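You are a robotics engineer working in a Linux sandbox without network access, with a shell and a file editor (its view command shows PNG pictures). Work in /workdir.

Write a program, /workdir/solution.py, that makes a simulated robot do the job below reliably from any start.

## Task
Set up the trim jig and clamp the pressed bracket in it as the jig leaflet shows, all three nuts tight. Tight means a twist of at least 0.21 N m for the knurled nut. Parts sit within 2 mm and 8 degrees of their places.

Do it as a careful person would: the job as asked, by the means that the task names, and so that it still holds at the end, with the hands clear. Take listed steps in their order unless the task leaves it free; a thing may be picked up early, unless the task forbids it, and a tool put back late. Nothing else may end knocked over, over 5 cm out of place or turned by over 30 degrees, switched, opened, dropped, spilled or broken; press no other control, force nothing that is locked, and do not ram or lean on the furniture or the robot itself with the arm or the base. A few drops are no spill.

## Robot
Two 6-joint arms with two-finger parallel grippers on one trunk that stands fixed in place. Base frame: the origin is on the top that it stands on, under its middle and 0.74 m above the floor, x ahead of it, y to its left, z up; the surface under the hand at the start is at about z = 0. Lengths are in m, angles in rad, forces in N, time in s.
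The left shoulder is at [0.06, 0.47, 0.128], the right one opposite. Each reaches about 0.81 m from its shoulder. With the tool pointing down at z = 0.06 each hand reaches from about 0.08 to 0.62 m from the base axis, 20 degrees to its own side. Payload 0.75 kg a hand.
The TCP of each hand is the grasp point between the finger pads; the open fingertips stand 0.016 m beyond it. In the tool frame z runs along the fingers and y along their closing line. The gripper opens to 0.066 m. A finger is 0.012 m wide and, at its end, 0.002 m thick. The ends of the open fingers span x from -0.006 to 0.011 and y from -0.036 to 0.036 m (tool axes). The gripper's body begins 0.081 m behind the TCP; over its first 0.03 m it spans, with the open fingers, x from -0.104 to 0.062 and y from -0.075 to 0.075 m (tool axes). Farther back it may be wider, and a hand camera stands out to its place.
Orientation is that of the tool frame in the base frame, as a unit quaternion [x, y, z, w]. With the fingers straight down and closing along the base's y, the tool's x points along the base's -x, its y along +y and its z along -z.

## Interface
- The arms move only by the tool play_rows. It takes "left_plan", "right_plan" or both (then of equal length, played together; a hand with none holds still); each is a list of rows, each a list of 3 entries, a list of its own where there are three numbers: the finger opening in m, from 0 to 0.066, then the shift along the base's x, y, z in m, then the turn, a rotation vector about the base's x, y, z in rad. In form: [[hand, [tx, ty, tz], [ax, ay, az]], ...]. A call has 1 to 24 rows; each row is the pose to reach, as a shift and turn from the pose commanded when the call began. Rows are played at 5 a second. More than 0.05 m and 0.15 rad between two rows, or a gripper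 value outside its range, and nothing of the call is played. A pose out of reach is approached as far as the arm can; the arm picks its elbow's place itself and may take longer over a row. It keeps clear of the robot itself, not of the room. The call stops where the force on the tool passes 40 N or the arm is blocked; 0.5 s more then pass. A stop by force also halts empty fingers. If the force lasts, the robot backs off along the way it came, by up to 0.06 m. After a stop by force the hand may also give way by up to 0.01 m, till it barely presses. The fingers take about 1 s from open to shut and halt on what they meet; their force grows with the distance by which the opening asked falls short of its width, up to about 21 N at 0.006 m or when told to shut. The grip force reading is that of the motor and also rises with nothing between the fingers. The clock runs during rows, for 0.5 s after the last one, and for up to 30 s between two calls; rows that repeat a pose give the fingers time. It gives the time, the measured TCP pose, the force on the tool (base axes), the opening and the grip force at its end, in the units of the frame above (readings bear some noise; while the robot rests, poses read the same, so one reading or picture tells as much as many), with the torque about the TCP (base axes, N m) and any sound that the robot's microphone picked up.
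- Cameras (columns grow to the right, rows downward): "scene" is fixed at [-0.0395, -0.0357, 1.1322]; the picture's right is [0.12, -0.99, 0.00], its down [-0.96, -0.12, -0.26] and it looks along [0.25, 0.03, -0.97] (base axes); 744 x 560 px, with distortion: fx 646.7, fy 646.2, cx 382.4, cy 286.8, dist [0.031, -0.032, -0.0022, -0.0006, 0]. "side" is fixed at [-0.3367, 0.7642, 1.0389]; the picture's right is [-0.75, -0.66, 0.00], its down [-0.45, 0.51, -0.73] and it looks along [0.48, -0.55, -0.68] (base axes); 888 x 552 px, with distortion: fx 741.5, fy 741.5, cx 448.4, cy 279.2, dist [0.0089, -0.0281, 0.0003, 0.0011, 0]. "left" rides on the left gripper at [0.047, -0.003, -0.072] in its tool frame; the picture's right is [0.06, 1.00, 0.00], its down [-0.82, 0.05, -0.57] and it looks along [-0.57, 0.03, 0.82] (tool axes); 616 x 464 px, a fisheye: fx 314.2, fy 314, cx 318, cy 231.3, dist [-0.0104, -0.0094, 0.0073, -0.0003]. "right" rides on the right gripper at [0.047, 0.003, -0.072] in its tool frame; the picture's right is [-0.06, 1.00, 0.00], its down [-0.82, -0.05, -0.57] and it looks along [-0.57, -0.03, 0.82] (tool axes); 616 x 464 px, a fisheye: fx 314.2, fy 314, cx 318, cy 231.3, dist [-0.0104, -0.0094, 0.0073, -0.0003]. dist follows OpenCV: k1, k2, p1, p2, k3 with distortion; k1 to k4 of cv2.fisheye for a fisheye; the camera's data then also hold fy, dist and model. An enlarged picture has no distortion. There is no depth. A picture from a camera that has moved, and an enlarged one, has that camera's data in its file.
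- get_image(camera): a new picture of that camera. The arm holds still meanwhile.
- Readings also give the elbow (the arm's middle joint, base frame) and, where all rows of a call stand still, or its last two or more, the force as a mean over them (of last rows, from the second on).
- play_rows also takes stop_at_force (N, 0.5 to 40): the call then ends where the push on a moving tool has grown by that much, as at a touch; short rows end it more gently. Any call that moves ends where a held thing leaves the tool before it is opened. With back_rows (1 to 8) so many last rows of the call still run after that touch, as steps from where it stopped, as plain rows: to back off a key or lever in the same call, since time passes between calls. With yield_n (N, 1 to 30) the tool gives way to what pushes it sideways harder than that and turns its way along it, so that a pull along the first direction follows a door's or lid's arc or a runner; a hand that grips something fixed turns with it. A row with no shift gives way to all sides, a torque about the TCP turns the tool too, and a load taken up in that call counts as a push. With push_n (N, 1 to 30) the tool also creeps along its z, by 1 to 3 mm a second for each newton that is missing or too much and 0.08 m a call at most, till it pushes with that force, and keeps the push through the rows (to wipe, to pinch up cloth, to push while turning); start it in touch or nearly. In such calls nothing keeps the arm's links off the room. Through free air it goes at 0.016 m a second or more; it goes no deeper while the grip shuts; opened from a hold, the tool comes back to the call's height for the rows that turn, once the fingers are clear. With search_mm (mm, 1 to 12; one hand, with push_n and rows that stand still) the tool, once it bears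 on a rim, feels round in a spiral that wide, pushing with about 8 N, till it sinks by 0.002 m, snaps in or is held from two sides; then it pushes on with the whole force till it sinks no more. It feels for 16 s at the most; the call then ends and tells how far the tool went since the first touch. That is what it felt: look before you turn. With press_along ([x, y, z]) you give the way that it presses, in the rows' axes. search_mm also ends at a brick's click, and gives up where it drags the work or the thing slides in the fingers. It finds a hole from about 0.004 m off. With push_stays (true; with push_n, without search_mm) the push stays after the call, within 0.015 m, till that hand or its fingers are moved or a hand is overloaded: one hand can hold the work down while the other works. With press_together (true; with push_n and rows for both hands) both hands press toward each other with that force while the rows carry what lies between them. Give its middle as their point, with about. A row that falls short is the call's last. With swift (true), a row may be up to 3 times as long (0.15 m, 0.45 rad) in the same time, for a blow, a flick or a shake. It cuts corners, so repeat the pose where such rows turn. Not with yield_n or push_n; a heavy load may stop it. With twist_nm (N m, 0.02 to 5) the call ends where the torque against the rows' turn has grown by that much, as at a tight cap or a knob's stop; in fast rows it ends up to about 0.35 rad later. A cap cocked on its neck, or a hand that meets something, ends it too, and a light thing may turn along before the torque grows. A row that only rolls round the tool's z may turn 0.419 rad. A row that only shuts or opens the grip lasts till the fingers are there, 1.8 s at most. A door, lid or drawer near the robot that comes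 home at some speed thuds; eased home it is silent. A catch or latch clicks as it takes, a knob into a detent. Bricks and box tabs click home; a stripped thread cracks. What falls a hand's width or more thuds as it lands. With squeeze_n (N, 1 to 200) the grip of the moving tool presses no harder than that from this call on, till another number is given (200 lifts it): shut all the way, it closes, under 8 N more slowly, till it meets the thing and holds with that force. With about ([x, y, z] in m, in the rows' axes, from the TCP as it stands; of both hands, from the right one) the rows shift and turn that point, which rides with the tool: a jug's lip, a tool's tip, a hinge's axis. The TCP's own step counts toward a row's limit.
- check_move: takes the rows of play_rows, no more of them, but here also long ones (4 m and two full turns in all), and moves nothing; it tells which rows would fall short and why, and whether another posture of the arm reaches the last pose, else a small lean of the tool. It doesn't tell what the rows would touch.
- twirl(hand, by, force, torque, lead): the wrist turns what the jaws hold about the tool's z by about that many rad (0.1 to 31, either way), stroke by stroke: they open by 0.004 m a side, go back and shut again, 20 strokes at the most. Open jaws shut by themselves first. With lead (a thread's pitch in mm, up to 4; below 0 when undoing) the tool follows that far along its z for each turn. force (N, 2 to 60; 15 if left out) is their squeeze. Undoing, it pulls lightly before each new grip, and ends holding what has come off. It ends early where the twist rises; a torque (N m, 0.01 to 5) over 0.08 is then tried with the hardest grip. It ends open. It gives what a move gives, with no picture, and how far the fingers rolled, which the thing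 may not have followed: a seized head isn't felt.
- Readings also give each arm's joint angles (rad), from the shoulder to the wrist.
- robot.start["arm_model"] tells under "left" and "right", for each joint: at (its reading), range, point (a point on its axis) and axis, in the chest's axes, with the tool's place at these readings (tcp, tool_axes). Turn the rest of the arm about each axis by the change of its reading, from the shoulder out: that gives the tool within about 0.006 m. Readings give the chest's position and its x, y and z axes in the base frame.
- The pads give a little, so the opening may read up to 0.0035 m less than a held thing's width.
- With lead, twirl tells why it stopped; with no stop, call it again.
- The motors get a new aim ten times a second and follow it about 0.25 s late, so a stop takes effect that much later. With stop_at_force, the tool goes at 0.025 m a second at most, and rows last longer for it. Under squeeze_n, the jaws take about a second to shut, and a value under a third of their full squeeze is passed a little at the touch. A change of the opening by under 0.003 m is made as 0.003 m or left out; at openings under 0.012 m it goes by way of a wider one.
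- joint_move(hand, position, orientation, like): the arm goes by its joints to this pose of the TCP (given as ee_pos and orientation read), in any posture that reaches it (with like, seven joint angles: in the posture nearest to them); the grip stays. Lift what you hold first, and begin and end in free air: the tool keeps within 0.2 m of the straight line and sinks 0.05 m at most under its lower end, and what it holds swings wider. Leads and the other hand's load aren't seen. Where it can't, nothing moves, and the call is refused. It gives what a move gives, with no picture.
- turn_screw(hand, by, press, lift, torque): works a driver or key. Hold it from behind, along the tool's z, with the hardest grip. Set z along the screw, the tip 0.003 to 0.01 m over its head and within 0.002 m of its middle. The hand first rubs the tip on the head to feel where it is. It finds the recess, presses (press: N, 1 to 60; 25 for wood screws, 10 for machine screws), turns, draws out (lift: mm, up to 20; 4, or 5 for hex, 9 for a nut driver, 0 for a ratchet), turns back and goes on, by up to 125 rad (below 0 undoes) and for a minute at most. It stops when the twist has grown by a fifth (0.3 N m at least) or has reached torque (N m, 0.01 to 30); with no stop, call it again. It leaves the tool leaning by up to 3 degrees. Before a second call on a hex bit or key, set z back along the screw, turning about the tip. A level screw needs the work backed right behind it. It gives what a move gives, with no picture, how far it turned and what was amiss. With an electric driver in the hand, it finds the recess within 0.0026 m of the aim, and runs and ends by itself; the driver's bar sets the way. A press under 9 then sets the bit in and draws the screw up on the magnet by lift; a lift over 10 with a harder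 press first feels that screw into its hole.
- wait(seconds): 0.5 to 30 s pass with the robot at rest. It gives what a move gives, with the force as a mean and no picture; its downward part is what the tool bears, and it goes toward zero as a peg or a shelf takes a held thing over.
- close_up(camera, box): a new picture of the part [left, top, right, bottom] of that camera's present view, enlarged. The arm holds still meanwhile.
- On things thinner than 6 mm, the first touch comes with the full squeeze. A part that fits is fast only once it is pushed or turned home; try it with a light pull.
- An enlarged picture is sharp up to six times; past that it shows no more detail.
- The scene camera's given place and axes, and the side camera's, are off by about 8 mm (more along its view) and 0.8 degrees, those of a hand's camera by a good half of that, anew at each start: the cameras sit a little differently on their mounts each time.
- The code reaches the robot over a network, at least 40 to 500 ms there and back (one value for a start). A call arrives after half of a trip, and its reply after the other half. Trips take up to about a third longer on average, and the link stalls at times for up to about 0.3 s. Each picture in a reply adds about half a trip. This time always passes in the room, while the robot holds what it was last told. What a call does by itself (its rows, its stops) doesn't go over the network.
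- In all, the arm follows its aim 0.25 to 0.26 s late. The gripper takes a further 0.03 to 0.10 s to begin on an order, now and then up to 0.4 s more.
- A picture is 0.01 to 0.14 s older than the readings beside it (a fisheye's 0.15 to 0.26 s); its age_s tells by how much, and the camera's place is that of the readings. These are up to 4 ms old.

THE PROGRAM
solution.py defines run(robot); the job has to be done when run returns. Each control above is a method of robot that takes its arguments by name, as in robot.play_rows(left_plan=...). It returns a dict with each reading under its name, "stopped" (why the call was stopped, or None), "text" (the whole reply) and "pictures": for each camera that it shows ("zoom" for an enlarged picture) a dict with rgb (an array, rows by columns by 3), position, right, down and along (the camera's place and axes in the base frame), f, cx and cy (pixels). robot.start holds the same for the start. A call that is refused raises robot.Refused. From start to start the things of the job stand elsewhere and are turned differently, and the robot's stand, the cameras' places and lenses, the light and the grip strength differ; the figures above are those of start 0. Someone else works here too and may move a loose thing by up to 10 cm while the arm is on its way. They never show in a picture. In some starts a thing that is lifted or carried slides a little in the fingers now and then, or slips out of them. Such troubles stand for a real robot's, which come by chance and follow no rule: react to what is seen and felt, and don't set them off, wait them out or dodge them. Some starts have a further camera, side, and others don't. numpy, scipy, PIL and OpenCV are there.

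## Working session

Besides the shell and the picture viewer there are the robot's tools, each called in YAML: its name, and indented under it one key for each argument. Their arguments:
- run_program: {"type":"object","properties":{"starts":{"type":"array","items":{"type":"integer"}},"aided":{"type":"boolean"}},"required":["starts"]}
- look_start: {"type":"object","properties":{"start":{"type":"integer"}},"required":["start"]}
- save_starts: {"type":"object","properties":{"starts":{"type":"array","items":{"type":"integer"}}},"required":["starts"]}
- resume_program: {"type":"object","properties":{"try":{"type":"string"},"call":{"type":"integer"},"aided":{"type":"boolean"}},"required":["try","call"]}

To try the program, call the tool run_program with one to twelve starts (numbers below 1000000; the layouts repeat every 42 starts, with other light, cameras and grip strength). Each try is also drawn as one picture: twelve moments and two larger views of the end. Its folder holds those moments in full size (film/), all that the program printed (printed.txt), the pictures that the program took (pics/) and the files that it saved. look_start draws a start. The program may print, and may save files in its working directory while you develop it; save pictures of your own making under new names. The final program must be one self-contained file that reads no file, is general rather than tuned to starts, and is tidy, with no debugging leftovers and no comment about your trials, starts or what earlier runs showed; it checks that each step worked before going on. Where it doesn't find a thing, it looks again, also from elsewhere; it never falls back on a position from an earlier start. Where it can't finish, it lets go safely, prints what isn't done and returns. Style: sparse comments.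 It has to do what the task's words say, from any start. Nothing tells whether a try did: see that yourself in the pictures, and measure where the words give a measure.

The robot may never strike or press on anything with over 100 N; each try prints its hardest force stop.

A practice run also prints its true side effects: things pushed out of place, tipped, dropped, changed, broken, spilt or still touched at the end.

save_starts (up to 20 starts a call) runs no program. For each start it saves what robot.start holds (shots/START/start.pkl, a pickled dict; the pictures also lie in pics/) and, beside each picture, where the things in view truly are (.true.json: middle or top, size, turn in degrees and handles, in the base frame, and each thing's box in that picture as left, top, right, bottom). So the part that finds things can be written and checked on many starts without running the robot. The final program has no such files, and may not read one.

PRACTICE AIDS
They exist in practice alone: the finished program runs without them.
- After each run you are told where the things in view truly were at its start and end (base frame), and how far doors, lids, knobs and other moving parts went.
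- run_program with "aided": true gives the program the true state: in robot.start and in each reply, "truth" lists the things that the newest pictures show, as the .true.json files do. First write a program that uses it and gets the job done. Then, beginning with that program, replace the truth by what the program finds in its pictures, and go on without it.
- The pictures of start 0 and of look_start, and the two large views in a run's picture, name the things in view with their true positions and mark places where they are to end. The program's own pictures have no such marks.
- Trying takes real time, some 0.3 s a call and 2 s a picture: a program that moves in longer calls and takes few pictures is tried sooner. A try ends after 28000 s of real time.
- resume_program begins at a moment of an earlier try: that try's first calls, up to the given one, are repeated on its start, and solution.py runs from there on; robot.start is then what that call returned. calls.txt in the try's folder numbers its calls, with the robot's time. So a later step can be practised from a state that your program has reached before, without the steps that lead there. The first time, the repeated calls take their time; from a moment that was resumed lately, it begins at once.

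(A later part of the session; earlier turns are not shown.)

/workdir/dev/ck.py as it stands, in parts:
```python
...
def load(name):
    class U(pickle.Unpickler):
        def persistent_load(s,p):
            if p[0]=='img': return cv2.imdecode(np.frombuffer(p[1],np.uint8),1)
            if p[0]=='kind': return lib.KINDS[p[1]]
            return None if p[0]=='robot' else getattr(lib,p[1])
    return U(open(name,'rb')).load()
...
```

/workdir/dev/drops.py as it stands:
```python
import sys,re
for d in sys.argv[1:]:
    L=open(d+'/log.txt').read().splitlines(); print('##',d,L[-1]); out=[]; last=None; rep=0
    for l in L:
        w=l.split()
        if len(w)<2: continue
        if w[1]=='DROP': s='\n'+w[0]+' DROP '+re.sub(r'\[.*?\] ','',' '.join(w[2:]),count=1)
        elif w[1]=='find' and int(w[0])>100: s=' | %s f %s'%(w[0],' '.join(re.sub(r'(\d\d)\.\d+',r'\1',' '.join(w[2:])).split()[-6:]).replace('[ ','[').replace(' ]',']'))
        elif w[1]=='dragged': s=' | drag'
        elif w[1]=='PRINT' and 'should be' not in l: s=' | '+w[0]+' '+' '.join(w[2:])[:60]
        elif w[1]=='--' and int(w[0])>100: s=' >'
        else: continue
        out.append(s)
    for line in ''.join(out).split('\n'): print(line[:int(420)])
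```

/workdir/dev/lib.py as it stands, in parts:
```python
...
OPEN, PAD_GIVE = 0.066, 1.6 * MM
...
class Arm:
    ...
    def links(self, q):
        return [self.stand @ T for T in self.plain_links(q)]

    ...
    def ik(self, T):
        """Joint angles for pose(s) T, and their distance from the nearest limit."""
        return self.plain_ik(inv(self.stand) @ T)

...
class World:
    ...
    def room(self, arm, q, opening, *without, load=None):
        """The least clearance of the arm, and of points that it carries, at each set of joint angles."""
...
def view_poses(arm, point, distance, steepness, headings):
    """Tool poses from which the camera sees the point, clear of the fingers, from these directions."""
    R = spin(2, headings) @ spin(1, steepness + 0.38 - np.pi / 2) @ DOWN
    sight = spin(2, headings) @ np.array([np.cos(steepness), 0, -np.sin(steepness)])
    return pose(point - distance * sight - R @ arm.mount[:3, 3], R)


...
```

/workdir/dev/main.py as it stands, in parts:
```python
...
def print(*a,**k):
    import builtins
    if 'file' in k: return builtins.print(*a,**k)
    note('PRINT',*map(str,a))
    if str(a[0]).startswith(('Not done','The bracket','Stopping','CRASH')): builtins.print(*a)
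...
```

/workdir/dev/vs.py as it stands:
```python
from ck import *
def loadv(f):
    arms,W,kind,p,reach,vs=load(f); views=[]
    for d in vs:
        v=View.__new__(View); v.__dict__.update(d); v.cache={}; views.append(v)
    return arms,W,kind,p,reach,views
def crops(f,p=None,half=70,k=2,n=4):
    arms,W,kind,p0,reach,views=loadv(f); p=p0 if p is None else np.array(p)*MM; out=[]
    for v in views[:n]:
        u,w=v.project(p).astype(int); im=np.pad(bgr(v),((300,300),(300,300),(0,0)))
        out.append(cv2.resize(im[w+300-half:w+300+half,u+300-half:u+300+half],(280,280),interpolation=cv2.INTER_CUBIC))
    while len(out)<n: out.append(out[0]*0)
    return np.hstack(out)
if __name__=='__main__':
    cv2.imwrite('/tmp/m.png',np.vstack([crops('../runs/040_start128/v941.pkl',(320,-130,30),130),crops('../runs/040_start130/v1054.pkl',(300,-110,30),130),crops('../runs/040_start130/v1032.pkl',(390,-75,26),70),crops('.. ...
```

run_program:
  starts: [135,137,138,139,141,142,143,144]

```text
start 135: the program ran to its end; ended at 2611 s after 1064 calls; force stops 0; side effects: none; picture: runs/041_start135/film.png
truly, at the start (base frame, m): black rest button middle [0.213, 0.191, 0.011], turned 87.0 degrees; black rest button middle [0.549, 0.215, 0.016], turned 84.0 degrees; black rest button middle [0.242, 0.064, 0.016], turned -96.0 degrees; brass locating pin middle [0.403, 0.264, 0.023], turned -103.0 degrees; brass locating pin middle [0.353, 0.068, 0.021], turned 111.0 degrees; red guide post middle [0.36, 0.293, 0.036], turned 78.0 degrees; red guide post middle [0.189, 0.036, 0.036], turned 150.0 degrees; blue heel post middle [0.308, 0.295, 0.02], turned 131.0 degrees; blue heel post middle [0.161, 0.183, 0.02], turned -147.0 degrees;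 blue heel post middle [0.456, 0.281, 0.02], turned 103.0 degrees; pressed seat bracket middle [0.356, -0.553, 0.015], turned 26.0 degrees; clamp strap middle [0.383, -0.302, 0.02], turned -84.0 degrees; thick washer middle [0.302, -0.311, 0.017], turned -84.0 degrees; clamp strap middle [0.388, -0.348, 0.02], turned -84.0 degrees; thick washer middle [0.307, -0.357, 0.017], turned -84.0 degrees; clamp strap middle [0.393, -0.394, 0.02], turned -84.0 degrees
truly, at the end (base frame, m): black rest button middle [0.303, -0.196, 0.022], turned 64.0 degrees; black rest button middle [0.367, -0.1, 0.022], turned -13.0 degrees; black rest button middle [0.303, -0.004, 0.022], turned 173.0 degrees; brass locating pin middle [0.367, -0.004, 0.029], turned -75.0 degrees; brass locating pin middle [0.367, -0.196, 0.029], turned 167.0 degrees; red guide post middle [0.335, 0.028, 0.042], turned -132.0 degrees; red guide post middle [0.335, -0.228, 0.042], turned -14.0 degrees; blue heel post middle [0.239, -0.004, 0.026], turned -50.0 degrees; blue heel post middle [0.239, -0.196, 0.026], turned 92.0 degrees; blue heel post middle [0.431, -0.1, 0.026], turned -62.0 degrees; pressed seat bracket middle [0.334, -0.101, 0.053], turned -90.0 degrees; clamp strap middle [0.384, -0.302, 0.02], turned -84.0 degrees; thick washer middle [0.128, 0.014, 0.002], turned -143.0 degrees; clamp strap middle [0.389, -0.349, 0.02], turned -83.0 degrees; thick washer middle [0.197, 0.193, 0.002], turned -126.0 degrees; clamp strap middle [0.37, -0.325, 0.025], turned -86.0 degrees
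Stopping: not every strap could be put in its place.
Not done: 3 x strap to be seated, 3 x washer to be seated, 3 x nut to be seated, 3 x nut to be tightened.

start 137: the program ran to its end; ended at 1906 s after 910 calls; force stops 0; side effects: none; picture: runs/041_start137/film.png
truly, at the start (base frame, m): black rest button middle [0.601, 0.179, 0.016], turned -110.0 degrees; black rest button middle [0.475, -0.006, 0.016], turned -65.0 degrees; black rest button middle [0.13, 0.069, 0.016], turned -149.0 degrees; brass locating pin middle [0.12, 0.18, 0.023], turned 43.0 degrees; brass locating pin middle [0.351, 0.362, 0.023], turned 163.0 degrees; red guide post middle [0.481, 0.052, 0.036], turned 124.0 degrees; red guide post middle [0.58, 0.25, 0.036], turned 107.0 degrees; blue heel post middle [0.441, 0.113, 0.02], turned -63.0 degrees; blue heel post middle [0.206, 0.016, 0.02], turned -38.0 degrees; blue heel post middle [0.185, 0.141, 0.02], turned -78.0 degrees; pressed seat bracket middle [0.452, -0.47, 0.015], turned -162.0 degrees; clamp strap middle [0.43, -0.249, 0.02], turned -93.0 degrees; thick washer middle [0.348, -0.245, 0.017], turned -93.0 degrees; clamp strap middle [0.428, -0.295, 0.02], turned -93.0 degrees; thick washer middle [0.346, -0.291, 0.017], turned -93.0 degrees; clamp strap middle [0.425, -0.341, 0.02], turned -93.0 degrees
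truly, at the end (base frame, m): black rest button middle [0.303, -0.146, 0.022], turned 160.0 degrees; black rest button middle [0.303, 0.046, 0.022], turned -164.0 degrees; brass locating pin middle [0.367, -0.146, 0.029], turned 74.0 degrees; brass locating pin middle [0.367, 0.046, 0.029], turned -104.0 degrees; red guide post middle [0.335, -0.178, 0.042], turned 79.0 degrees; red guide post middle [0.335, 0.078, 0.042], turned -165.0 degrees; blue heel post middle [0.431, -0.05, 0.026], turned 31.0 degrees; blue heel post middle [0.239, -0.146, 0.026], turned 127.0 degrees; blue heel post middle [0.239, 0.046, 0.026], turned 116.0 degrees; pressed seat bracket middle [0.334, -0.05, 0.052], turned -90.0 degrees; clamp strap middle [0.269, 0.047, 0.045], turned -90.0 degrees; thick washer middle [0.271, -0.146, 0.052], turned 82.0 degrees; clamp strap middle [0.269, -0.146, 0.045], turned -90.0 degrees; thick washer middle [0.271, 0.047, 0.052], turned 148.0 degrees; clamp strap middle [0.401, -0.051, 0.045], turned 90.0 degrees; thick washer middle [0.398, -0.05, 0.052], turned -30.0 degrees
The bracket is clamped and all three nuts are tight.

start 138: the program ran to its end; ended at 1403 s after 737 calls; force stops 0; side effects: none; picture: runs/041_start138/film.png
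truly, at the start (base frame, m): black rest button middle [0.205, 0.191, 0.016], turned -165.0 degrees; black rest button middle [0.157, -0.024, 0.016], turned 93.0 degrees; black rest button middle [0.107, -0.014, 0.016], turned -158.0 degrees; brass locating pin middle [0.365, 0.017, 0.023], turned 110.0 degrees; brass locating pin middle [0.486, -0.128, 0.023], turned 5.0 degrees; red guide post middle [0.07, -0.105, 0.036], turned -139.0 degrees; red guide post middle [0.463, 0.0, 0.036], turned 31.0 degrees; blue heel post middle [0.163, 0.208, 0.02], turned 171.0 degrees; blue heel post middle [0.391, 0.29, 0.02], turned 93.0 degrees; blue heel post middle [0.16, -0.212, 0.02], turned -81.0 degrees; pressed seat bracket middle [0.409, -0.602, 0.015], turned -34.0 degrees; clamp strap middle [0.429, -0.353, 0.02], turned -85.0 degrees; thick washer middle [0.348, -0.36, 0.017], turned -85.0 degrees; clamp strap middle [0.433, -0.398, 0.02], turned -85.0 degrees; thick washer middle [0.351, -0.406, 0.017], turned -85.0 degrees; clamp strap middle [0.437, -0.444, 0.02], turned -85.0 degrees
truly, at the end (base frame, m): black rest button middle [0.367, -0.15, 0.022], turned 75.0 degrees; black rest button middle [0.303, -0.246, 0.022], turned 95.0 degrees; black rest button middle [0.303, -0.054, 0.022], turned -97.0 degrees; brass locating pin middle [0.367, -0.246, 0.029], turned 5.0 degrees; brass locating pin middle [0.367, -0.054, 0.029], turned 111.0 degrees; red guide post middle [0.335, -0.278, 0.042], turned 124.0 degrees; red guide post middle [0.335, -0.022, 0.042], turned 91.0 degrees; blue heel post middle [0.239, -0.054, 0.026], turned -24.0 degrees; blue heel post middle [0.239, -0.246, 0.026], turned 151.0 degrees; blue heel post middle [0.431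, -0.15, 0.026], turned -96.0 degrees; pressed seat bracket middle [0.335, -0.15, 0.052], turned -90.0 degrees; clamp strap middle [0.269, -0.246, 0.045], turned -90.0 degrees; thick washer middle [0.271, -0.054, 0.052], turned 52.0 degrees; clamp strap middle [0.269, -0.054, 0.045], turned -90.0 degrees; thick washer middle [0.271, -0.246, 0.052], turned -112.0 degrees; clamp strap middle [0.402, -0.15, 0.045], turned 90.0 degrees
The bracket is clamped and all three nuts are tight.

start 139: the program ran to its end; ended at 1354 s after 662 calls; force stops 0; side effects: none; picture: runs/041_start139/film.png
truly, at the start (base frame, m): black rest button middle [0.277, 0.348, 0.016], turned -3.0 degrees; black rest button middle [0.122, 0.185, 0.016], turned 36.0 degrees; black rest button middle [0.157, -0.022, 0.016], turned -106.0 degrees; brass locating pin middle [0.588, 0.216, 0.023], turned 15.0 degrees; brass locating pin middle [0.474, 0.342, 0.023], turned 129.0 degrees; red guide post middle [0.32, 0.332, 0.036], turned 2.0 degrees; red guide post middle [0.222, 0.12, 0.036], turned 88.0 degrees; blue heel post middle [0.486, 0.043, 0.02], turned 177.0 degrees; blue heel post middle [0.171, 0.204, 0.02], turned -153.0 degrees; blue heel post middle [0.387, 0.119, 0.02], turned -141.0 degrees; pressed seat bracket middle [0.431, -0.48, 0.015], turned -179.0 degrees; clamp strap middle [0.406, -0.272, 0.02], turned -91.0 degrees; thick washer middle [0.324, -0.271, 0.017], turned -91.0 degrees; clamp strap middle [0.405, -0.318, 0.02], turned -91.0 degrees; thick washer middle [0.323, -0.317, 0.017], turned -91.0 degrees; clamp strap middle [0.404, -0.364, 0.02], turned -91.0 degrees
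truly, at the end (base frame, m): black rest button middle [0.367, -0.05, 0.022], turned -33.0 degrees; black rest button middle [0.303, 0.046, 0.022], turned -144.0 degrees; black rest button middle [0.303, -0.146, 0.022], turned -130.0 degrees; brass locating pin middle [0.367, -0.146, 0.029], turned 15.0 degrees; brass locating pin middle [0.367, 0.047, 0.029], turned -55.0 degrees; red guide post middle [0.335, 0.078, 0.042], turned 2.0 degrees; red guide post middle [0.335, -0.178, 0.042], turned 32.0 degrees; blue heel post middle [0.239, -0.146, 0.026], turned 117.0 degrees; blue heel post middle [0.239, 0.046, 0.026], turned 12.0 degrees; blue heel post middle [0.431, -0.05, 0.026], turned -51.0 degrees; pressed seat bracket middle [0.335, -0.049, 0.052], turned -90.0 degrees; clamp strap middle [0.269, 0.046, 0.045], turned 90.0 degrees; thick washer middle [0.271, -0.146, 0.052], turned 105.0 degrees; clamp strap middle [0.269, -0.145, 0.045], turned -90.0 degrees; thick washer middle [0.399, -0.05, 0.052], turned 105.0 degrees; clamp strap middle [0.401, -0.049, 0.045], turned 89.0 degrees
The bracket is clamped and all three nuts are tight.

start 141: the program ran to its end; ended at 1411 s after 732 calls; force stops 0; side effects: none; picture: runs/041_start141/film.png
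truly, at the start (base frame, m): black rest button middle [0.186, 0.2, 0.016], turned 1.0 degrees; black rest button middle [0.45, 0.36, 0.016], turned 86.0 degrees; black rest button middle [0.464, 0.313, 0.016], turned 12.0 degrees; brass locating pin middle [0.171, -0.082, 0.023], turned 115.0 degrees; brass locating pin middle [0.318, 0.351, 0.023], turned 16.0 degrees; red guide post middle [0.466, 0.059, 0.036], turned -97.0 degrees; red guide post middle [0.51, 0.317, 0.036], turned -83.0 degrees; blue heel post middle [0.136, 0.217, 0.02], turned 64.0 degrees; blue heel post middle [0.384, 0.114, 0.011], turned 102.0 degrees; blue heel post middle [0.504, 0.244, 0.02], turned -173.0 degrees; pressed seat bracket middle [0.426, -0.487, 0.015], turned 1.0 degrees; clamp strap middle [0.418, -0.238, 0.02], turned -77.0 degrees; thick washer middle [0.338, -0.256, 0.017], turned -77.0 degrees; clamp strap middle [0.428, -0.283, 0.02], turned -77.0 degrees; thick washer middle [0.348, -0.301, 0.017], turned -77.0 degrees; clamp strap middle [0.438, -0.328, 0.02], turned -77.0 degrees
truly, at the end (base frame, m): black rest button middle [0.367, -0.05, 0.022], turned -29.0 degrees; black rest button middle [0.303, 0.046, 0.022], turned 71.0 degrees; black rest button middle [0.303, -0.146, 0.022], turned -139.0 degrees; brass locating pin middle [0.367, -0.146, 0.029], turned 54.0 degrees; brass locating pin middle [0.367, 0.046, 0.029], turned 102.0 degrees; red guide post middle [0.335, -0.178, 0.042], turned -142.0 degrees; red guide post middle [0.335, 0.078, 0.042], turned -84.0 degrees; blue heel post middle [0.239, -0.146, 0.026], turned 17.0 degrees; blue heel post middle [0.431, -0.05, 0.026], turned 127.0 degrees; blue heel post middle [0.239, 0.046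, 0.026], turned 23.0 degrees; pressed seat bracket middle [0.335, -0.049, 0.052], turned -90.0 degrees; clamp strap middle [0.269, -0.146, 0.045], turned -90.0 degrees; thick washer middle [0.271, -0.146, 0.052], turned 22.0 degrees; clamp strap middle [0.401, -0.051, 0.045], turned 90.0 degrees; thick washer middle [0.399, -0.05, 0.052], turned -54.0 degrees; clamp strap middle [0.269, 0.046, 0.045], turned -90.0 degrees
The bracket is clamped and all three nuts are tight.

start 142: the program ran to its end; ended at 1556 s after 803 calls; force stops 0; side effects: none; picture: runs/041_start142/film.png
truly, at the start (base frame, m): black rest button middle [0.126, 0.219, 0.016], turned 22.0 degrees; black rest button middle [0.356, 0.353, 0.016], turned -14.0 degrees; black rest button middle [0.164, 0.265, 0.016], turned -76.0 degrees; brass locating pin middle [0.48, 0.137, 0.023], turned -51.0 degrees; brass locating pin middle [0.205, 0.057, 0.023], turned -29.0 degrees; red guide post middle [0.558, 0.282, 0.036], turned -39.0 degrees; red guide post middle [0.374, 0.305, 0.036], turned -168.0 degrees; blue heel post middle [0.163, -0.084, 0.02], turned 87.0 degrees; blue heel post middle [0.498, -0.029, 0.011], turned -95.0 degrees; blue heel post middle [0.089, 0.042, 0.02], turned -47.0 degrees; pressed seat bracket middle [0.282, -0.521, 0.015], turned -6.0 degrees; clamp strap middle [0.392, -0.253, 0.02], turned -91.0 degrees; thick washer middle [0.31, -0.252, 0.017], turned -91.0 degrees; clamp strap middle [0.391, -0.299, 0.02], turned -91.0 degrees; thick washer middle [0.309, -0.298, 0.017], turned -91.0 degrees; clamp strap middle [0.391, -0.345, 0.02], turned -91.0 degrees
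truly, at the end (base frame, m): black rest button middle [0.367, -0.05, 0.022], turned -9.0 degrees; black rest button middle [0.303, -0.146, 0.022], turned 20.0 degrees; black rest button middle [0.303, 0.046, 0.022], turned 103.0 degrees; brass locating pin middle [0.367, -0.146, 0.029], turned -112.0 degrees; brass locating pin middle [0.367, 0.046, 0.029], turned 60.0 degrees; red guide post middle [0.335, -0.178, 0.042], turned -54.0 degrees; red guide post middle [0.335, 0.078, 0.042], turned -169.0 degrees; blue heel post middle [0.239, -0.146, 0.026], turned -108.0 degrees; blue heel post middle [0.431, -0.05, 0.026], turned -168.0 degrees; blue heel post middle [0.239, 0.046, 0.026], turned 148.0 degrees; pressed seat bracket middle [0.335, -0.05, 0.052], turned -90.0 degrees; clamp strap middle [0.402, -0.05, 0.045], turned 90.0 degrees; thick washer middle [0.271, 0.046, 0.052], turned 126.0 degrees; clamp strap middle [0.269, 0.045, 0.045], turned 90.0 degrees; thick washer middle [0.399, -0.05, 0.052], turned 82.0 degrees; clamp strap middle [0.269, -0.146, 0.045], turned -90.0 degrees
The bracket is clamped and all three nuts are tight.

start 143: the program ran to its end; ended at 1885 s after 860 calls; force stops 0; side effects: none; picture: runs/041_start143/film.png
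truly, at the start (base frame, m): black rest button middle [0.164, 0.3, 0.016], turned 67.0 degrees; black rest button middle [0.144, 0.188, 0.016], turned 106.0 degrees; black rest button middle [0.467, 0.057, 0.016], turned -142.0 degrees; brass locating pin middle [0.377, 0.353, 0.023], turned 167.0 degrees; brass locating pin middle [0.326, 0.326, 0.023], turned -58.0 degrees; red guide post middle [0.504, 0.196, 0.036], turned -10.0 degrees; red guide post middle [0.633, 0.275, 0.036], turned 82.0 degrees; blue heel post middle [0.148, 0.132, 0.02], turned 132.0 degrees; blue heel post middle [0.513, 0.257, 0.02], turned 113.0 degrees; blue heel post middle [0.077, 0.069, 0.02], turned -145.0 degrees; pressed seat bracket middle [0.365, -0.438, 0.015], turned 0.0 degrees; clamp strap middle [0.392, -0.25, 0.02], turned -84.0 degrees; thick washer middle [0.31, -0.258, 0.017], turned -84.0 degrees; clamp strap middle [0.396, -0.296, 0.02], turned -84.0 degrees; thick washer middle [0.315, -0.304, 0.017], turned -84.0 degrees; clamp strap middle [0.401, -0.341, 0.02], turned -84.0 degrees
truly, at the end (base frame, m): black rest button middle [0.303, 0.046, 0.022], turned 66.0 degrees; black rest button middle [0.367, -0.05, 0.022], turned 74.0 degrees; black rest button middle [0.303, -0.146, 0.022], turned -22.0 degrees; brass locating pin middle [0.367, -0.146, 0.029], turned 75.0 degrees; brass locating pin middle [0.367, 0.046, 0.029], turned 34.0 degrees; red guide post middle [0.335, 0.078, 0.042], turned -131.0 degrees; red guide post middle [0.335, -0.178, 0.042], turned 19.0 degrees; blue heel post middle [0.431, -0.05, 0.026], turned 71.0 degrees; blue heel post middle [0.239, 0.046, 0.026], turned -82.0 degrees; blue heel post middle [0.239, -0.146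, 0.026], turned 35.0 degrees; pressed seat bracket middle [0.334, -0.05, 0.052], turned -90.0 degrees; clamp strap middle [0.269, 0.047, 0.045], turned -90.0 degrees; thick washer middle [0.271, 0.046, 0.052], turned -74.0 degrees; clamp strap middle [0.268, -0.146, 0.045], turned -90.0 degrees; thick washer middle [0.271, -0.146, 0.052], turned 106.0 degrees; clamp strap middle [0.4, -0.05, 0.045], turned 90.0 degrees
The bracket is clamped and all three nuts are tight.

start 144: the program ran to its end; ended at 1746 s after 730 calls; force stops 0; side effects: none; picture: runs/041_start144/film.png
truly, at the start (base frame, m): black rest button middle [0.31, 0.313, 0.016], turned -124.0 degrees; black rest button middle [0.47, -0.029, 0.016], turned 119.0 degrees; black rest button middle [0.438, 0.32, 0.016], turned -62.0 degrees; brass locating pin middle [0.613, 0.229, 0.023], turned -153.0 degrees; brass locating pin middle [0.221, 0.381, 0.023], turned -41.0 degrees; red guide post middle [0.37, 0.334, 0.036], turned -116.0 degrees; red guide post middle [0.48, 0.026, 0.036], turned 156.0 degrees; blue heel post middle [0.168, 0.105, 0.02], turned -91.0 degrees; blue heel post middle [0.107, 0.177, 0.02], turned -50.0 degrees; blue heel post middle [0.177, 0.201, 0.02], turned 63.0 degrees; pressed seat bracket middle [0.35, -0.433, 0.015], turned -3.0 degrees; clamp strap middle [0.416, -0.255, 0.02], turned -90.0 degrees; thick washer middle [0.334, -0.255, 0.017], turned -90.0 degrees; clamp strap middle [0.416, -0.301, 0.02], turned -90.0 degrees; thick washer middle [0.334, -0.301, 0.017], turned -90.0 degrees; clamp strap middle [0.415, -0.347, 0.02], turned -90.0 degrees
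truly, at the end (base frame, m): black rest button middle [0.367, -0.05, 0.022], turned 144.0 degrees; black rest button middle [0.303, -0.146, 0.022], turned -77.0 degrees; black rest button middle [0.303, 0.046, 0.022], turned 121.0 degrees; brass locating pin middle [0.367, -0.146, 0.029], turned -138.0 degrees; brass locating pin middle [0.367, 0.046, 0.029], turned 50.0 degrees; red guide post middle [0.335, 0.078, 0.042], turned -117.0 degrees; red guide post middle [0.335, -0.178, 0.042], turned 99.0 degrees; blue heel post middle [0.239, -0.146, 0.026], turned -76.0 degrees; blue heel post middle [0.239, 0.046, 0.026], turned -52.0 degrees; blue heel post middle [0.431, -0.05, 0.026], turned 62.0 degrees; pressed seat bracket middle [0.335, -0.05, 0.052], turned -90.0 degrees; clamp strap middle [0.269, 0.046, 0.045], turned 89.0 degrees; thick washer middle [0.399, -0.05, 0.052], turned 82.0 degrees; clamp strap middle [0.269, -0.146, 0.045], turned -90.0 degrees; thick washer middle [0.271, -0.146, 0.052], turned 67.0 degrees; clamp strap middle [0.401, -0.05, 0.045], turned 90.0 degrees
The bracket is clamped and all three nuts are tight.
```

```bash
cd /workdir; python3 dev/drops.py runs/041_* | cut -c1-330; python3 dev/sum.py runs/041_start135 | cut -c1-150 | grep -v "find strap" | head -50
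```

```text
## runs/041_start135 1064 END 413.36
 > > > > > > > > > > > >
313 DROP strap 0.4 [ 37.5 -225. 140.01] | 326 f 1.2 [368 -330 25] 33 > > > > > | 407 f nut 1.4 [130 125 8.59] 0.0 > > > > > > > > > > > > > > > > > > > > > > > > > > > > > > > > > > > > > > > > > > > > > > > | 1062 Stopping: not every strap could be put in its place. | 1064 Not done: 3 x strap to be seated, 3 x washer to be seat
## runs/041_start137 910 END 226.67
 > > > > > > > > > > > >
295 DROP strap 0.74 [ -49.35 -104.69 141.4 ] | 309 f 1.21 [307 -193. 22] 0.0 > > | drag | 358 f [298 -193 23] 0.0 | drag | 375 f 1.16 [296 -202 23] 0.0 | 384 f 1.19 [296 -202 22] 0.0 | drag | 401 f 1.28 [287 -212 20] 20 > > > > > >
486 DROP nut 0.45 [-110.39 -112.02 97.92] | 554 f 1.3 [-7.17 -303 8.41] 180 > >
615 DROP nut 0.45 [ 46.05 -148.85 107.85] | 628 f 1.25 [382 -240 6.88] 0.0 > | 631 Recovering: the hand does not get to the part. > > | drag | 778 f 1.24 [498 -278 8.59] 180 > > | 910 The bracket is clamped and all three nuts are tight.
## runs/041_start138 737 END 142.5
 > > > > > | 180 f post 1.43 [428 350 11] 90 > > > > > >
266 DROP strap 0.66 [ 88.15 -65.91 94.87] | 280 f 1.19 [377 -126 36] 0.0 > > | 322 f 1.13 [432 -217 23] 0.0 | 331 f 1.13 [432 -217 23] 0.0 > > > > >
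395 DROP nut 0.44 [ -10.65 -145.76 123.23] | 465 f 1.36 [335 -483 8.43] 0.0 > >
531 DROP nut 0.8 [ 13.1 -31.48 115.11] | 544 f 1.34 [352 -186 75] 0.0 > > | 737 The bracket is clamped and all three nuts are tight.
## runs/041_start139 662 END 117.05
 | 106 f 1.41 [64 -64 10] 90 > > > > > > > > > > >
270 DROP strap 0.54 [ 0.21 -146.48 140.09] | 284 f 1.16 [351 -304 9.36] 0.0 | 293 f [352 -303 10] 2.43 > > > > > > >
402 DROP nut 0.36 [-130.31 77.78 114.36] | 415 f nut 1.33 [101 31 8.47] 180 > >
479 DROP nut 0.52 [ -39.63 -103.3 130.73] | 493 f 1.41 [293 -139 63] 51 > > > | 662 The bracket is clamped and all three nuts are tight.
## runs/041_start141 732 END 142.15
 > > > > > | drag | 204 f post 1.35 [370 110 11] 90 > | 232 f post 1.36 [151 -60 10] 90 > > > > >
297 DROP strap 0.77 [ -41.95 -109.84 139.39] | 310 f 1.15 [256 -236 7.87] 6.08 | 319 f [255 -236 8.] 6.67 > > > > > > >
420 DROP nut 0.75 [-81.68 -92.59 114.71] | 433 f 1.35 [250 -147 59] 0.0 > >
496 DROP nut 0.43 [ -0.46 -167.02 127.96] | 510 f 1.43 [337 -223 8.52] 0.0 > > | 580 f 1.32 [215 -427 8.56] 0.0 > | 622 f nut 1.47 [272 43 70] 0.66 | 732 The bracket is clamped and all three nuts are tight.
## runs/041_start142 803 END 161.85
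 > > > > > > > > > > >
319 DROP strap 0.61 [ -16.93 -143.33 140.87] | 333 f 1.13 [329 -235 9.18] 0.0 | 342 f 1.15 [329 -235 10] 2.45 > | 355 f 1.13 [396 -256 20] 2.32 | 364 f 1.13 [395 -257 20] 2.39 > > > > | 427 f 1.19 [308 -263 14] 44 > > > >
485 DROP nut 0.39 [ -93.66 -166.58 95.88] | 499 f 1.4 [248 -220 8.64] 0.0 > >
561 DROP nut 0.72 [ -3.41 -19.5 140.19] | 575 f nut 1.4 [340 -74 75] 0.0 > > | 644 Leaving out a picture: the right arm was stopped: stopped in | 650 f 1.28 [166 -322 14] 90 > | 803 The bracket is clamped and all three nuts are tight.
## runs/041_start143 860 END 294.27
 > > > > > > > > > >
267 DROP strap 0.73 [ -55.43 -107.58 138.59] | 281 f 1.22 [287 -218 5.54] 3.14 > > | drag | 330 f 1.23 [283 -222 4.94] 0.0 | drag | 349 f 1.18 [280 -222 5.11] 0.0 | 358 f 1.17 [280 -222 4.95] 0.0 | drag | 375 f 1.17 [277 -223 5.11] 0.0 | 384 f 1.18 [277 -223 4.96] 0.0 | drag | 402 f 1.18 [273 -224 5.07] 0.0 | 411 f 1.17 [273 -22
560 DROP nut 0.47 [ 69.67 -162.37 120.05] | 573 f 1.24 [394 -305 12] 180 > >
637 DROP nut 0.53 [ 133.13 -249.1 117.89] | 651 f [466 -304 8.6] 0.0 > > > > | 860 The bracket is clamped and all three nuts are tight.
## runs/041_start144 730 END 152.49
 > > > > > > > > | 232 Recovering: the hand does not get to the part. > > >
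270 DROP strap 0.31 [ 57.21 -186.78 139.31] | 284 f [404 -220 5.1] 0.0 > > | drag | 330 f 1.29 [451 -217 5.11] 0.0 | drag | 347 f 1.24 [459 -222 5.05] 0.0 | drag | 365 f 1.25 [469 -222 4.91] 0.0 > > > > >
439 DROP nut 0.69 [ 19.45 -189.28 112.95] | 452 f 1.33 [357 -220 14] 90 > >
516 DROP nut 0.84 [ 48.32 -40.97 188. ] | 529 f 1.27 [475 -82 14] 90 > > > > | 730 The bracket is clamped and all three nuts are tight.
## runs/041_start135 1064 END 413.36
   81 -- rest button l(548,210,35 t0 o37) l(300,-8,41 t0 o37)
     85 PRINT Recovering: the rest button is not where it should be.
   290 -- bracket r(350,-559,25 t0 o55) r(336,-100,63 t0 o55)
     301 held 0.45 [-0.68 0.36 -0.56] [-0.49 0.19 -0.04]
   307 -- strap r(393,-398,33 t0 o39) r(270,-199,58 t0 o39)
     315 PRINT Recovering: the strap is not where it should be.
   381 -- nut r(220,-307,21 t15 o42) r(132,123,21 t15 o42)
     389 held 0.6 [-1.32 0.04 -1.34] [-0.09 -5.44 -0.03]
     394 PRINT Recovering: the nut is not where it should be.
   468 -- washer r(128,-205,17 t0 o39) r(157,-73,17 t0 o39)
     478 pushed [-0.8 -2.82 -0.07 -9.08 -0.34 -0.53]
   560 -- washer r(162,-65,17 t0 o39) r(134,-212,17 t0 o39)
     573 held 0.62 [-2.53 0.54 -0.15] [ 0.02 -0.54 -0. ]
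     575 pushed [-0.89 -2.34 -0.37 -5.41 3.1 5.14]
   660 -- washer r(131,-213,17 t0 o39) r(157,-73,17 t0 o39)
     670 pushed [-0.81 -2.5 -0.5 -6.6 0.63 3.42]
   965 -- washer r(129,-203,17 t0 o39) r(157,-73,17 t0 o39)
     972 held 0.68 [-2.98 0.47 0.02] [ 0.28 0.87 -0. ]
   995 -- washer r(132,-205,17 t0 o39) r(157,-73,17 t0 o39)
     1003 held 0.62 [ 4.72 0.41 -0.5 ] [-0.06 -0.06 0. ]
   1049 -- washer r(134,-210,17 t0 o39) r(157,-73,17 t0 o39)
     1062 PRINT Stopping: not every strap could be put in its place.
     1064 PRINT Not done: 3 x strap to be seated, 3 x washer to be seated, 3 x nut to be seated, 3 x nut to be tightened.
   {'relocate': 0.57, 'held': 0.45, 'fixture': 0.35}
```

```bash
cd /workdir; for s in 137 141 143 144; do echo $s; grep -B1 -A0 dragged runs/041_start$s/log.txt | grep -v '^--' | awk '{$1="";print}' | paste - - | sed 's/  */ /g; s/relocate//; s/dragged/|/' | cut -c1-130; done; python3 dev/sum.py runs/041_start1{37,38,39,41,42,43,44} | grep -vE "find (strap|nut|washer)|should be\.|-- (strap|nut)" | cut -c1-170
```

```text
137
  0.61 [-0.3 0.42 0.52] 0.11	 | [-0.04 0.27 -0.6 -1.21 3.35 -0.45] [-27.72 -11.48 0. ]
  0.63 [0. 0.3 0.5] 0.09	 | [ -1.2 -1.72 -4.1 -13.09 7.07 -1.57] [ -6.89 -16.63 0. ]
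  0.63 [-0.26 0.34 0.6 ] 0.1	 | [-3.1 -1.28 -4.13 -7.07 9.48 -5.44] [-16.63 -6.89 0. ]
  0.47 [0.13 0.2 1.69] 0.04	 | [-2.57 0.96 -5.32 -6.72 13.15 -2.33] [-16.63 6.89 0. ]
141
  0.78 [0.02 0.73 0.28] 0.54	 | [-2.27 0.74 -4.66 8.62 9.97 -1.59] [-18. 0. 0.]
143
  0.78 [-0.21 -0.21 0.6 ] 2.5	 | [ -1.82 -3.45 -3.83 -12.57 9.52 -6.88] [-12.73 -12.73 0. ]
  0.76 [-0.37 0.1 1.23] 0.09	 | [ -4. -3.7 -4.07 -10.02 12.69 -5.8 ] [-16.63 -6.89 0. ]
  0.77 [-0.33 0.24 1.19] 0.13	 | [-2.69 -1.14 -4.02 -7.45 10.93 -3.76] [-16.63 -6.89 0. ]
  0.74 [-0.22 0.19 1.31] 0.1	 | [ -2.29 -2.66 -3.92 -14.77 9.52 -7.38] [-16.63 -6.89 0. ]
  0.76 [-0.26 0.19 1.1 ] 0.14	 | [ -3.31 -2.73 -3.97 -10.81 12.95 -7.01] [-16.63 -6.89 0. ]
  0.78 [-0.44 0.28 1.28] 0.17	 | [-2.7 -0.49 -3.75 -7.2 5.39 6.73] [-45. 0. 0.]
  0.71 [-0.11 0.12 1.01] 0.07	 | [ -1.6 -0.99 -4.1 -10.32 4.61 0.5 ] [-27.72 -11.48 0. ]
  0.73 [-0.03 0.17 0.69] 0.09	 | [ -3.07 -3. -4.36 -16.11 12.04 0.83] [-45. 0. 0.]
144
  0.79 [-0.22 0.55 0.89] 0.11	 | [ -1.86 -2. -4.5 -11.38 10.13 1.25] [45. 0. 0.]
  0.75 [0.37 0.45 1.05] 0.01	 | [ -1.46 -1.66 -2.32 -10.82 4.25 5.65] [16.63 -6.89 0. ]
  0.74 [0.06 0.43 1.38] 0.01	 | [-1.22 -0.41 -2.93 -2.91 0.58 7.96] [18. 0. 0.]
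## runs/041_start137 910 END 226.67
   155 -- locating pin l(366,358,35 t0 o37) l(372,46,41 t0 o37)
     171 settled [ -0.64 -0.96 1.17 -17.4 -12.45 -4.69] 0.5 1.0
   258 -- guide post r(486,45,46 t28 o36) r(336,-182,52 t28 o36)
     262 landed [ 0.15 0.72 6.66 10.62 -7.27 1.89] None
   466 -- washer r(349,-292,32 t0 o39) r(277,38,71 t0 o39)
     476 pushed [ 0.16 -0.12 -5.24 -11.82 7.68 -1.18]
     631 landed [ -0.79 -2.44 -16.42 -2.16 4.31 3.33] out of reach
     631 PRINT Recovering: the hand does not get to the part.
     631 TEXT right hand out of reach, approached as far as the arm can: row 3 (row 3: the arm would meet the robot's body; short by 0.014 m and 0.0 rad)
     667 landed [ 0.67 0.69 7.91 12.51 -9.17 -0.79] None
     709 relocate 0.47 [0.13 0.2 1.69] 0.04
   {'relocate': 0.47, 'held': 0.56, 'fixture': 0.4, 't': [0.45, 0.48, 0.37]}
## runs/041_start138 737 END 142.5
   120 -- locating pin r(490,-127,35 t0 o37) r(376,-58,41 t0 o37)
     124 landed [ 0.97 1.51 8.09 14.73 -10.15 -2.06] None
   166 -- heel post l(401,291,37 t0 o37) l(243,-53,42 t0 o37)
   229 -- guide post r(471,1,46 t28 o36) r(343,-22,52 t28 o36)
     232 landed [ 1.48 -1.27 8.62 7.11 -9.87 1.34] None
   {'relocate': 0.6, 'held': 0.52, 'fixture': 0.31, 't': [0.41, 0.4, 0.25, 0.39]}
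## runs/041_start139 662 END 117.05
   92 -- rest button r(154,-22,35 t0 o37) r(364,-49,41 t0 o37)
   232 -- guide post r(215,121,46 t15 o36) r(330,-177,52 t15 o36)
     237 landed [ 1.53 2.24 8.07 15.51 -4.54 -0.64] None
   {'relocate': 0.55, 'held': 0.59, 'fixture': 0.35, 't': [0.31, 0.45, 0.48]}
## runs/041_start141 732 END 142.15
   171 -- heel post l(137,215,37 t28 o37) l(239,-148,43 t28 o37)
   204 -- heel post l(370,109,21 t15 o47) l(158,-66,20 t0 o55)
   262 -- guide post r(468,56,46 t28 o36) r(336,-181,52 t28 o36)
     266 landed [ 0.62 2.57 9.2 18.29 -9.57 -1.42] None
     345 held 0.71 [0.02 0.03 2.98] [-0.17 0.47 0.12]
     569 TROUBLE the nut is not where it should be stopped in row 4 (right hand): the held thing left the tool; the commanded pose is now the measured one
     569 TEXT stopped in row 4 (right hand): the held thing left the tool; the commanded pose is now the measured one
     587 held 0.71 [-0.21 -0.01 3.69] [0.18 0.18 0. ]
     595 settled [ 0.65 0.2 0.47 -0.44 -2.38 0.38] 1.0 -1.5
     601 settled [-3.85 1.69 -0.41 19. 4.82 8.13] 1.0 -1.5
     607 settled [ 2.02 -1.07 5.08 20.09 -13.41 -0.06] 1.0 -1.5
     609 replanned r(273,40,90 t0 o42)
   {'relocate': 0.5, 'held': 0.51, 'fixture': 0.33, 't': [0.52, 0.25, 0.51, 0.33, 0.49]}
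## runs/041_start142 803 END 161.85
   77 -- rest button l(176,266,35 t0 o37) l(313,45,41 t0 o37)
     89 pushed [ 0.46 -0.01 -3.03 4.5 1.59 -5.62]
     91 replanned l(305,46,40 t0 o37)
   118 -- rest button l(366,356,35 t40 o37) l(309,-143,41 t40 o37)
     127 held 0.78 [0.8 0.02 2.81] [ 0.19 -2.18 -0.15]
   146 -- locating pin l(483,137,36 t40 o37) l(371,-143,41 t40 o37)
     165 settled [-1.05 -0.66 -0.13 11.16 8.12 -5.34] 1.5 -1.5
     170 settled [ 0.25 0.04 0.62 -0.26 -16.65 -5.42] 0.5 -2.0
     172 pushed [ 0.36 -0.04 -2.7 2.13 -3.83 -0. ]
     174 replanned l(371,-143,41 t40 o37)
   219 -- heel post r(502,-30,19 t20 o37) r(132,-232,19 t20 o37)
     233 held 0.79 [-1.73 0.08 0.45] [ 0.01 3.34 -0.02]
   289 -- bracket r(289,-521,25 t0 o55) r(341,-53,63 t0 o55)
     300 held 0.62 [-1.33 -0.13 0.64] [ -0.09 -17.59 -0.05]
     302 replanned r(341,-56,63 t18 o55)
     373 held 0.66 [ 0.03 -0.02 2.75] [ 0.13 0.64 -0.12]
   414 -- washer r(319,-251,32 t0 o39) r(281,-145,71 t0 o39)
   461 -- washer r(305,-269,28 t45 o39) r(278,42,71 t0 o39)
     471 held 0.7 [-2.25 0.06 -0.46] [-0.03 -4.33 -0. ]
     638 TROUBLE the nut is not where it should be stopped in row 4 (right hand): the held thing left the tool; the commanded pose is now the measured one
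     638 TEXT stopped in row 4 (right hand): the held thing left the tool; the commanded pose is now the measured one
     644 PRINT Leaving out a picture: the right arm was stopped: stopped in row 11 (right hand): the arm was blocked (upper arm on something outside); the 
   {'relocate': 0.55, 'held': 0.59, 'fixture': 0.4, 't': [0.29, 0.41, 0.19, 0.31, 0.45, 0.42]}
## runs/041_start143 860 END 294.27
   510 -- washer r(313,-259,32 t0 o39) r(395,-52,71 t0 o39)
   {'relocate': 0.58, 'held': 0.58, 'fixture': 0.35, 't': [0.41, 0.28, 0.42, 0.38]}
## runs/041_start144 730 END 152.49
   146 -- locating pin l(618,228,36 t40 o37) l(368,-146,41 t40 o37)
     150 landed [ 2.77 0.77 10.12 -5.16 -19.11 5.55] None
   224 -- guide post r(484,22,46 t28 o36) r(338,-181,52 t28 o36)
     232 PRINT Recovering: the hand does not get to the part.
   {'relocate': 0.49, 'held': 0.59, 'fixture': 0.35, 't': [0.43, 0.38, 0.45]}
```

```bash
cd /workdir; sed -n '/^63[0-9] /,/^650 /p' runs/041_start142/log.txt | cut -c1-250 | tail -8; sed -n '640,646p' runs/041_start142/calls.txt | cut -c1-200; echo; sed -n '/^224 --/,/^234 /p' runs/041_start144/log.txt | cut -c1-150; echo;  sed -n '/^580 /,/^622 /p' runs/041_start141/log.txt | cut -c1-150; cd dev; cat > t7.py <<'E'
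from vs import *
arms,W,kind,p,reach,views=loadv('../runs/041_start142/v650.pkl'); arm=arms[1]
print(p,W.table)
for v in views: print(v.arm.name,v.reading)
arms,W=load('../runs/041_start142/t638.pkl'); arm=arms[1]
bearing=np.arctan2(*(p-arm.base)[1::-1])
for side in (-2.3,-0.8,0.8,2.3):
    options=[view_poses(arm,p,0.2+extra,st,bearing+side*np.array([1,0.8,0.6])) for extra in (0,0.05) for st in (1.05,1.3,0.8,1.5)]
    q,m=arm.ik(np.concatenate(options))
    for o in q[m>0]:
        if W.room(arm,o,OPEN)[0]>0.015: print(side,o,'elbow',arm.links(o)[1][:3,3]); break
E
python3 t7.py
```

```text
634 relocate 0.76 [-0.19  0.08  1.16] 0.02
635 landed [-0.81  0.29 -2.58 -2.38  1.15 -2.13] None
637 gripped [ 0.85 -0.3  -0.11 -1.21 -0.6  -1.63] 27.0
638 PRINT Recovering: the nut is not where it should be.
638 TROUBLE the nut is not where it should be stopped in row 4 (right hand): the held thing left the tool; the commanded pose is now the measured one
638 TEXT stopped in row 4 (right hand): the held thing left the tool; the commanded pose is now the measured one
644 PRINT Leaving out a picture: the right arm was stopped: stopped in row 11 (right hand): the arm was blocked (upper arm on something outside); the commanded pose is now the measured one.
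650 find nut 1.28 [ 166.41 -322.86   14.14] 90.0
640 1299.4 s play_rows
641 1300.2 s joint_move
642 1305.0 s play_rows
643 1305.1 s get_image
644 1307.8 s play_rows
645 1309.0 s play_rows
646 1309.8 s joint_move

224 -- guide post r(484,22,46 t28 o36) r(338,-181,52 t28 o36)
227 relocate 0.7 [-0.31  0.13  0.64] 0.19
228 landed [-1.03  0.79 -1.55  3.61 -2.12  5.02] None
232 PRINT Recovering: the hand does not get to the part.
232 TROUBLE the hand does not get to the part 
232 TEXT 
234 -- guide post r(484,22,46 t28 o36) r(338,-181,52 t28 o36)

580 find nut 1.32 [ 215.41 -427.42    8.56] 0.0
580 -- nut r(220,-426,23 t0 o42) r(274,39,85 t0 o42)
582 relocate 0.69 [0.2  0.17 0.64] 0.03
583 landed [ 0.87  0.28 -1.3  -4.33 -3.61 11.17] None
584 gripped [ 0.86  0.2  -1.05 -4.65 -2.99 11.05] 25.9
587 held 0.71 [-0.21 -0.01  3.69] [0.18 0.18 0.  ]
587 fixture 0.48 [0.83 0.16 0.7 ]
589 settled [-0.55 -0.26  0.1   0.12  5.02 -0.66] 0.0 0.0
590 entered [ 0.73 -0.37  1.55  9.16 -3.   -1.21]
591 entered again [ 0.8  -0.31  1.6  11.74 -6.37 -1.43]
595 settled [ 0.65  0.2   0.47 -0.44 -2.38  0.38] 1.0 -1.5
596 entered [ 0.81 -0.17  1.48  4.44 -6.77 -1.94]
601 settled [-3.85  1.69 -0.41 19.    4.82  8.13] 1.0 -1.5
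602 entered [-5.07  3.24 -2.71 23.34  7.86  6.8 ]
607 settled [  2.02  -1.07   5.08  20.09 -13.41  -0.06] 1.0 -1.5
609 replanned r(273,40,90 t0 o42)
609 PRINT Recovering: the nut is not where it should be.
609 TROUBLE the nut is not where it should be 
609 TEXT 
622 find nut 1.47 [272.78  43.4   70.86] 0.66
[ 0.19 -0.33  0.02] [[-0.04 -0.64]
 [ 0.73  0.53]]
right [ 1.08 -0.29  2.24 -0.15  1.31  2.57]
right [ 0.57 -0.68  2.51  0.06  1.25 -1.1 ]
right [ 0.65 -0.32  2.26  0.02  1.31 -2.52]
-2.3 [ 1.06 -0.3   2.24 -0.1   1.31  2.54] elbow [ 0.05 -0.5   0.43]
-0.8 [ 1.22 -0.64  2.48 -0.15  1.24  1.22] elbow [ 0.02 -0.59  0.4 ]
0.8 [ 0.55 -0.69  2.51  0.12  1.25 -1.13] elbow [-0.06 -0.55  0.4 ]
2.3 [ 0.63 -0.33  2.26  0.08  1.31 -2.54] elbow [ 0.03 -0.5   0.43]
```

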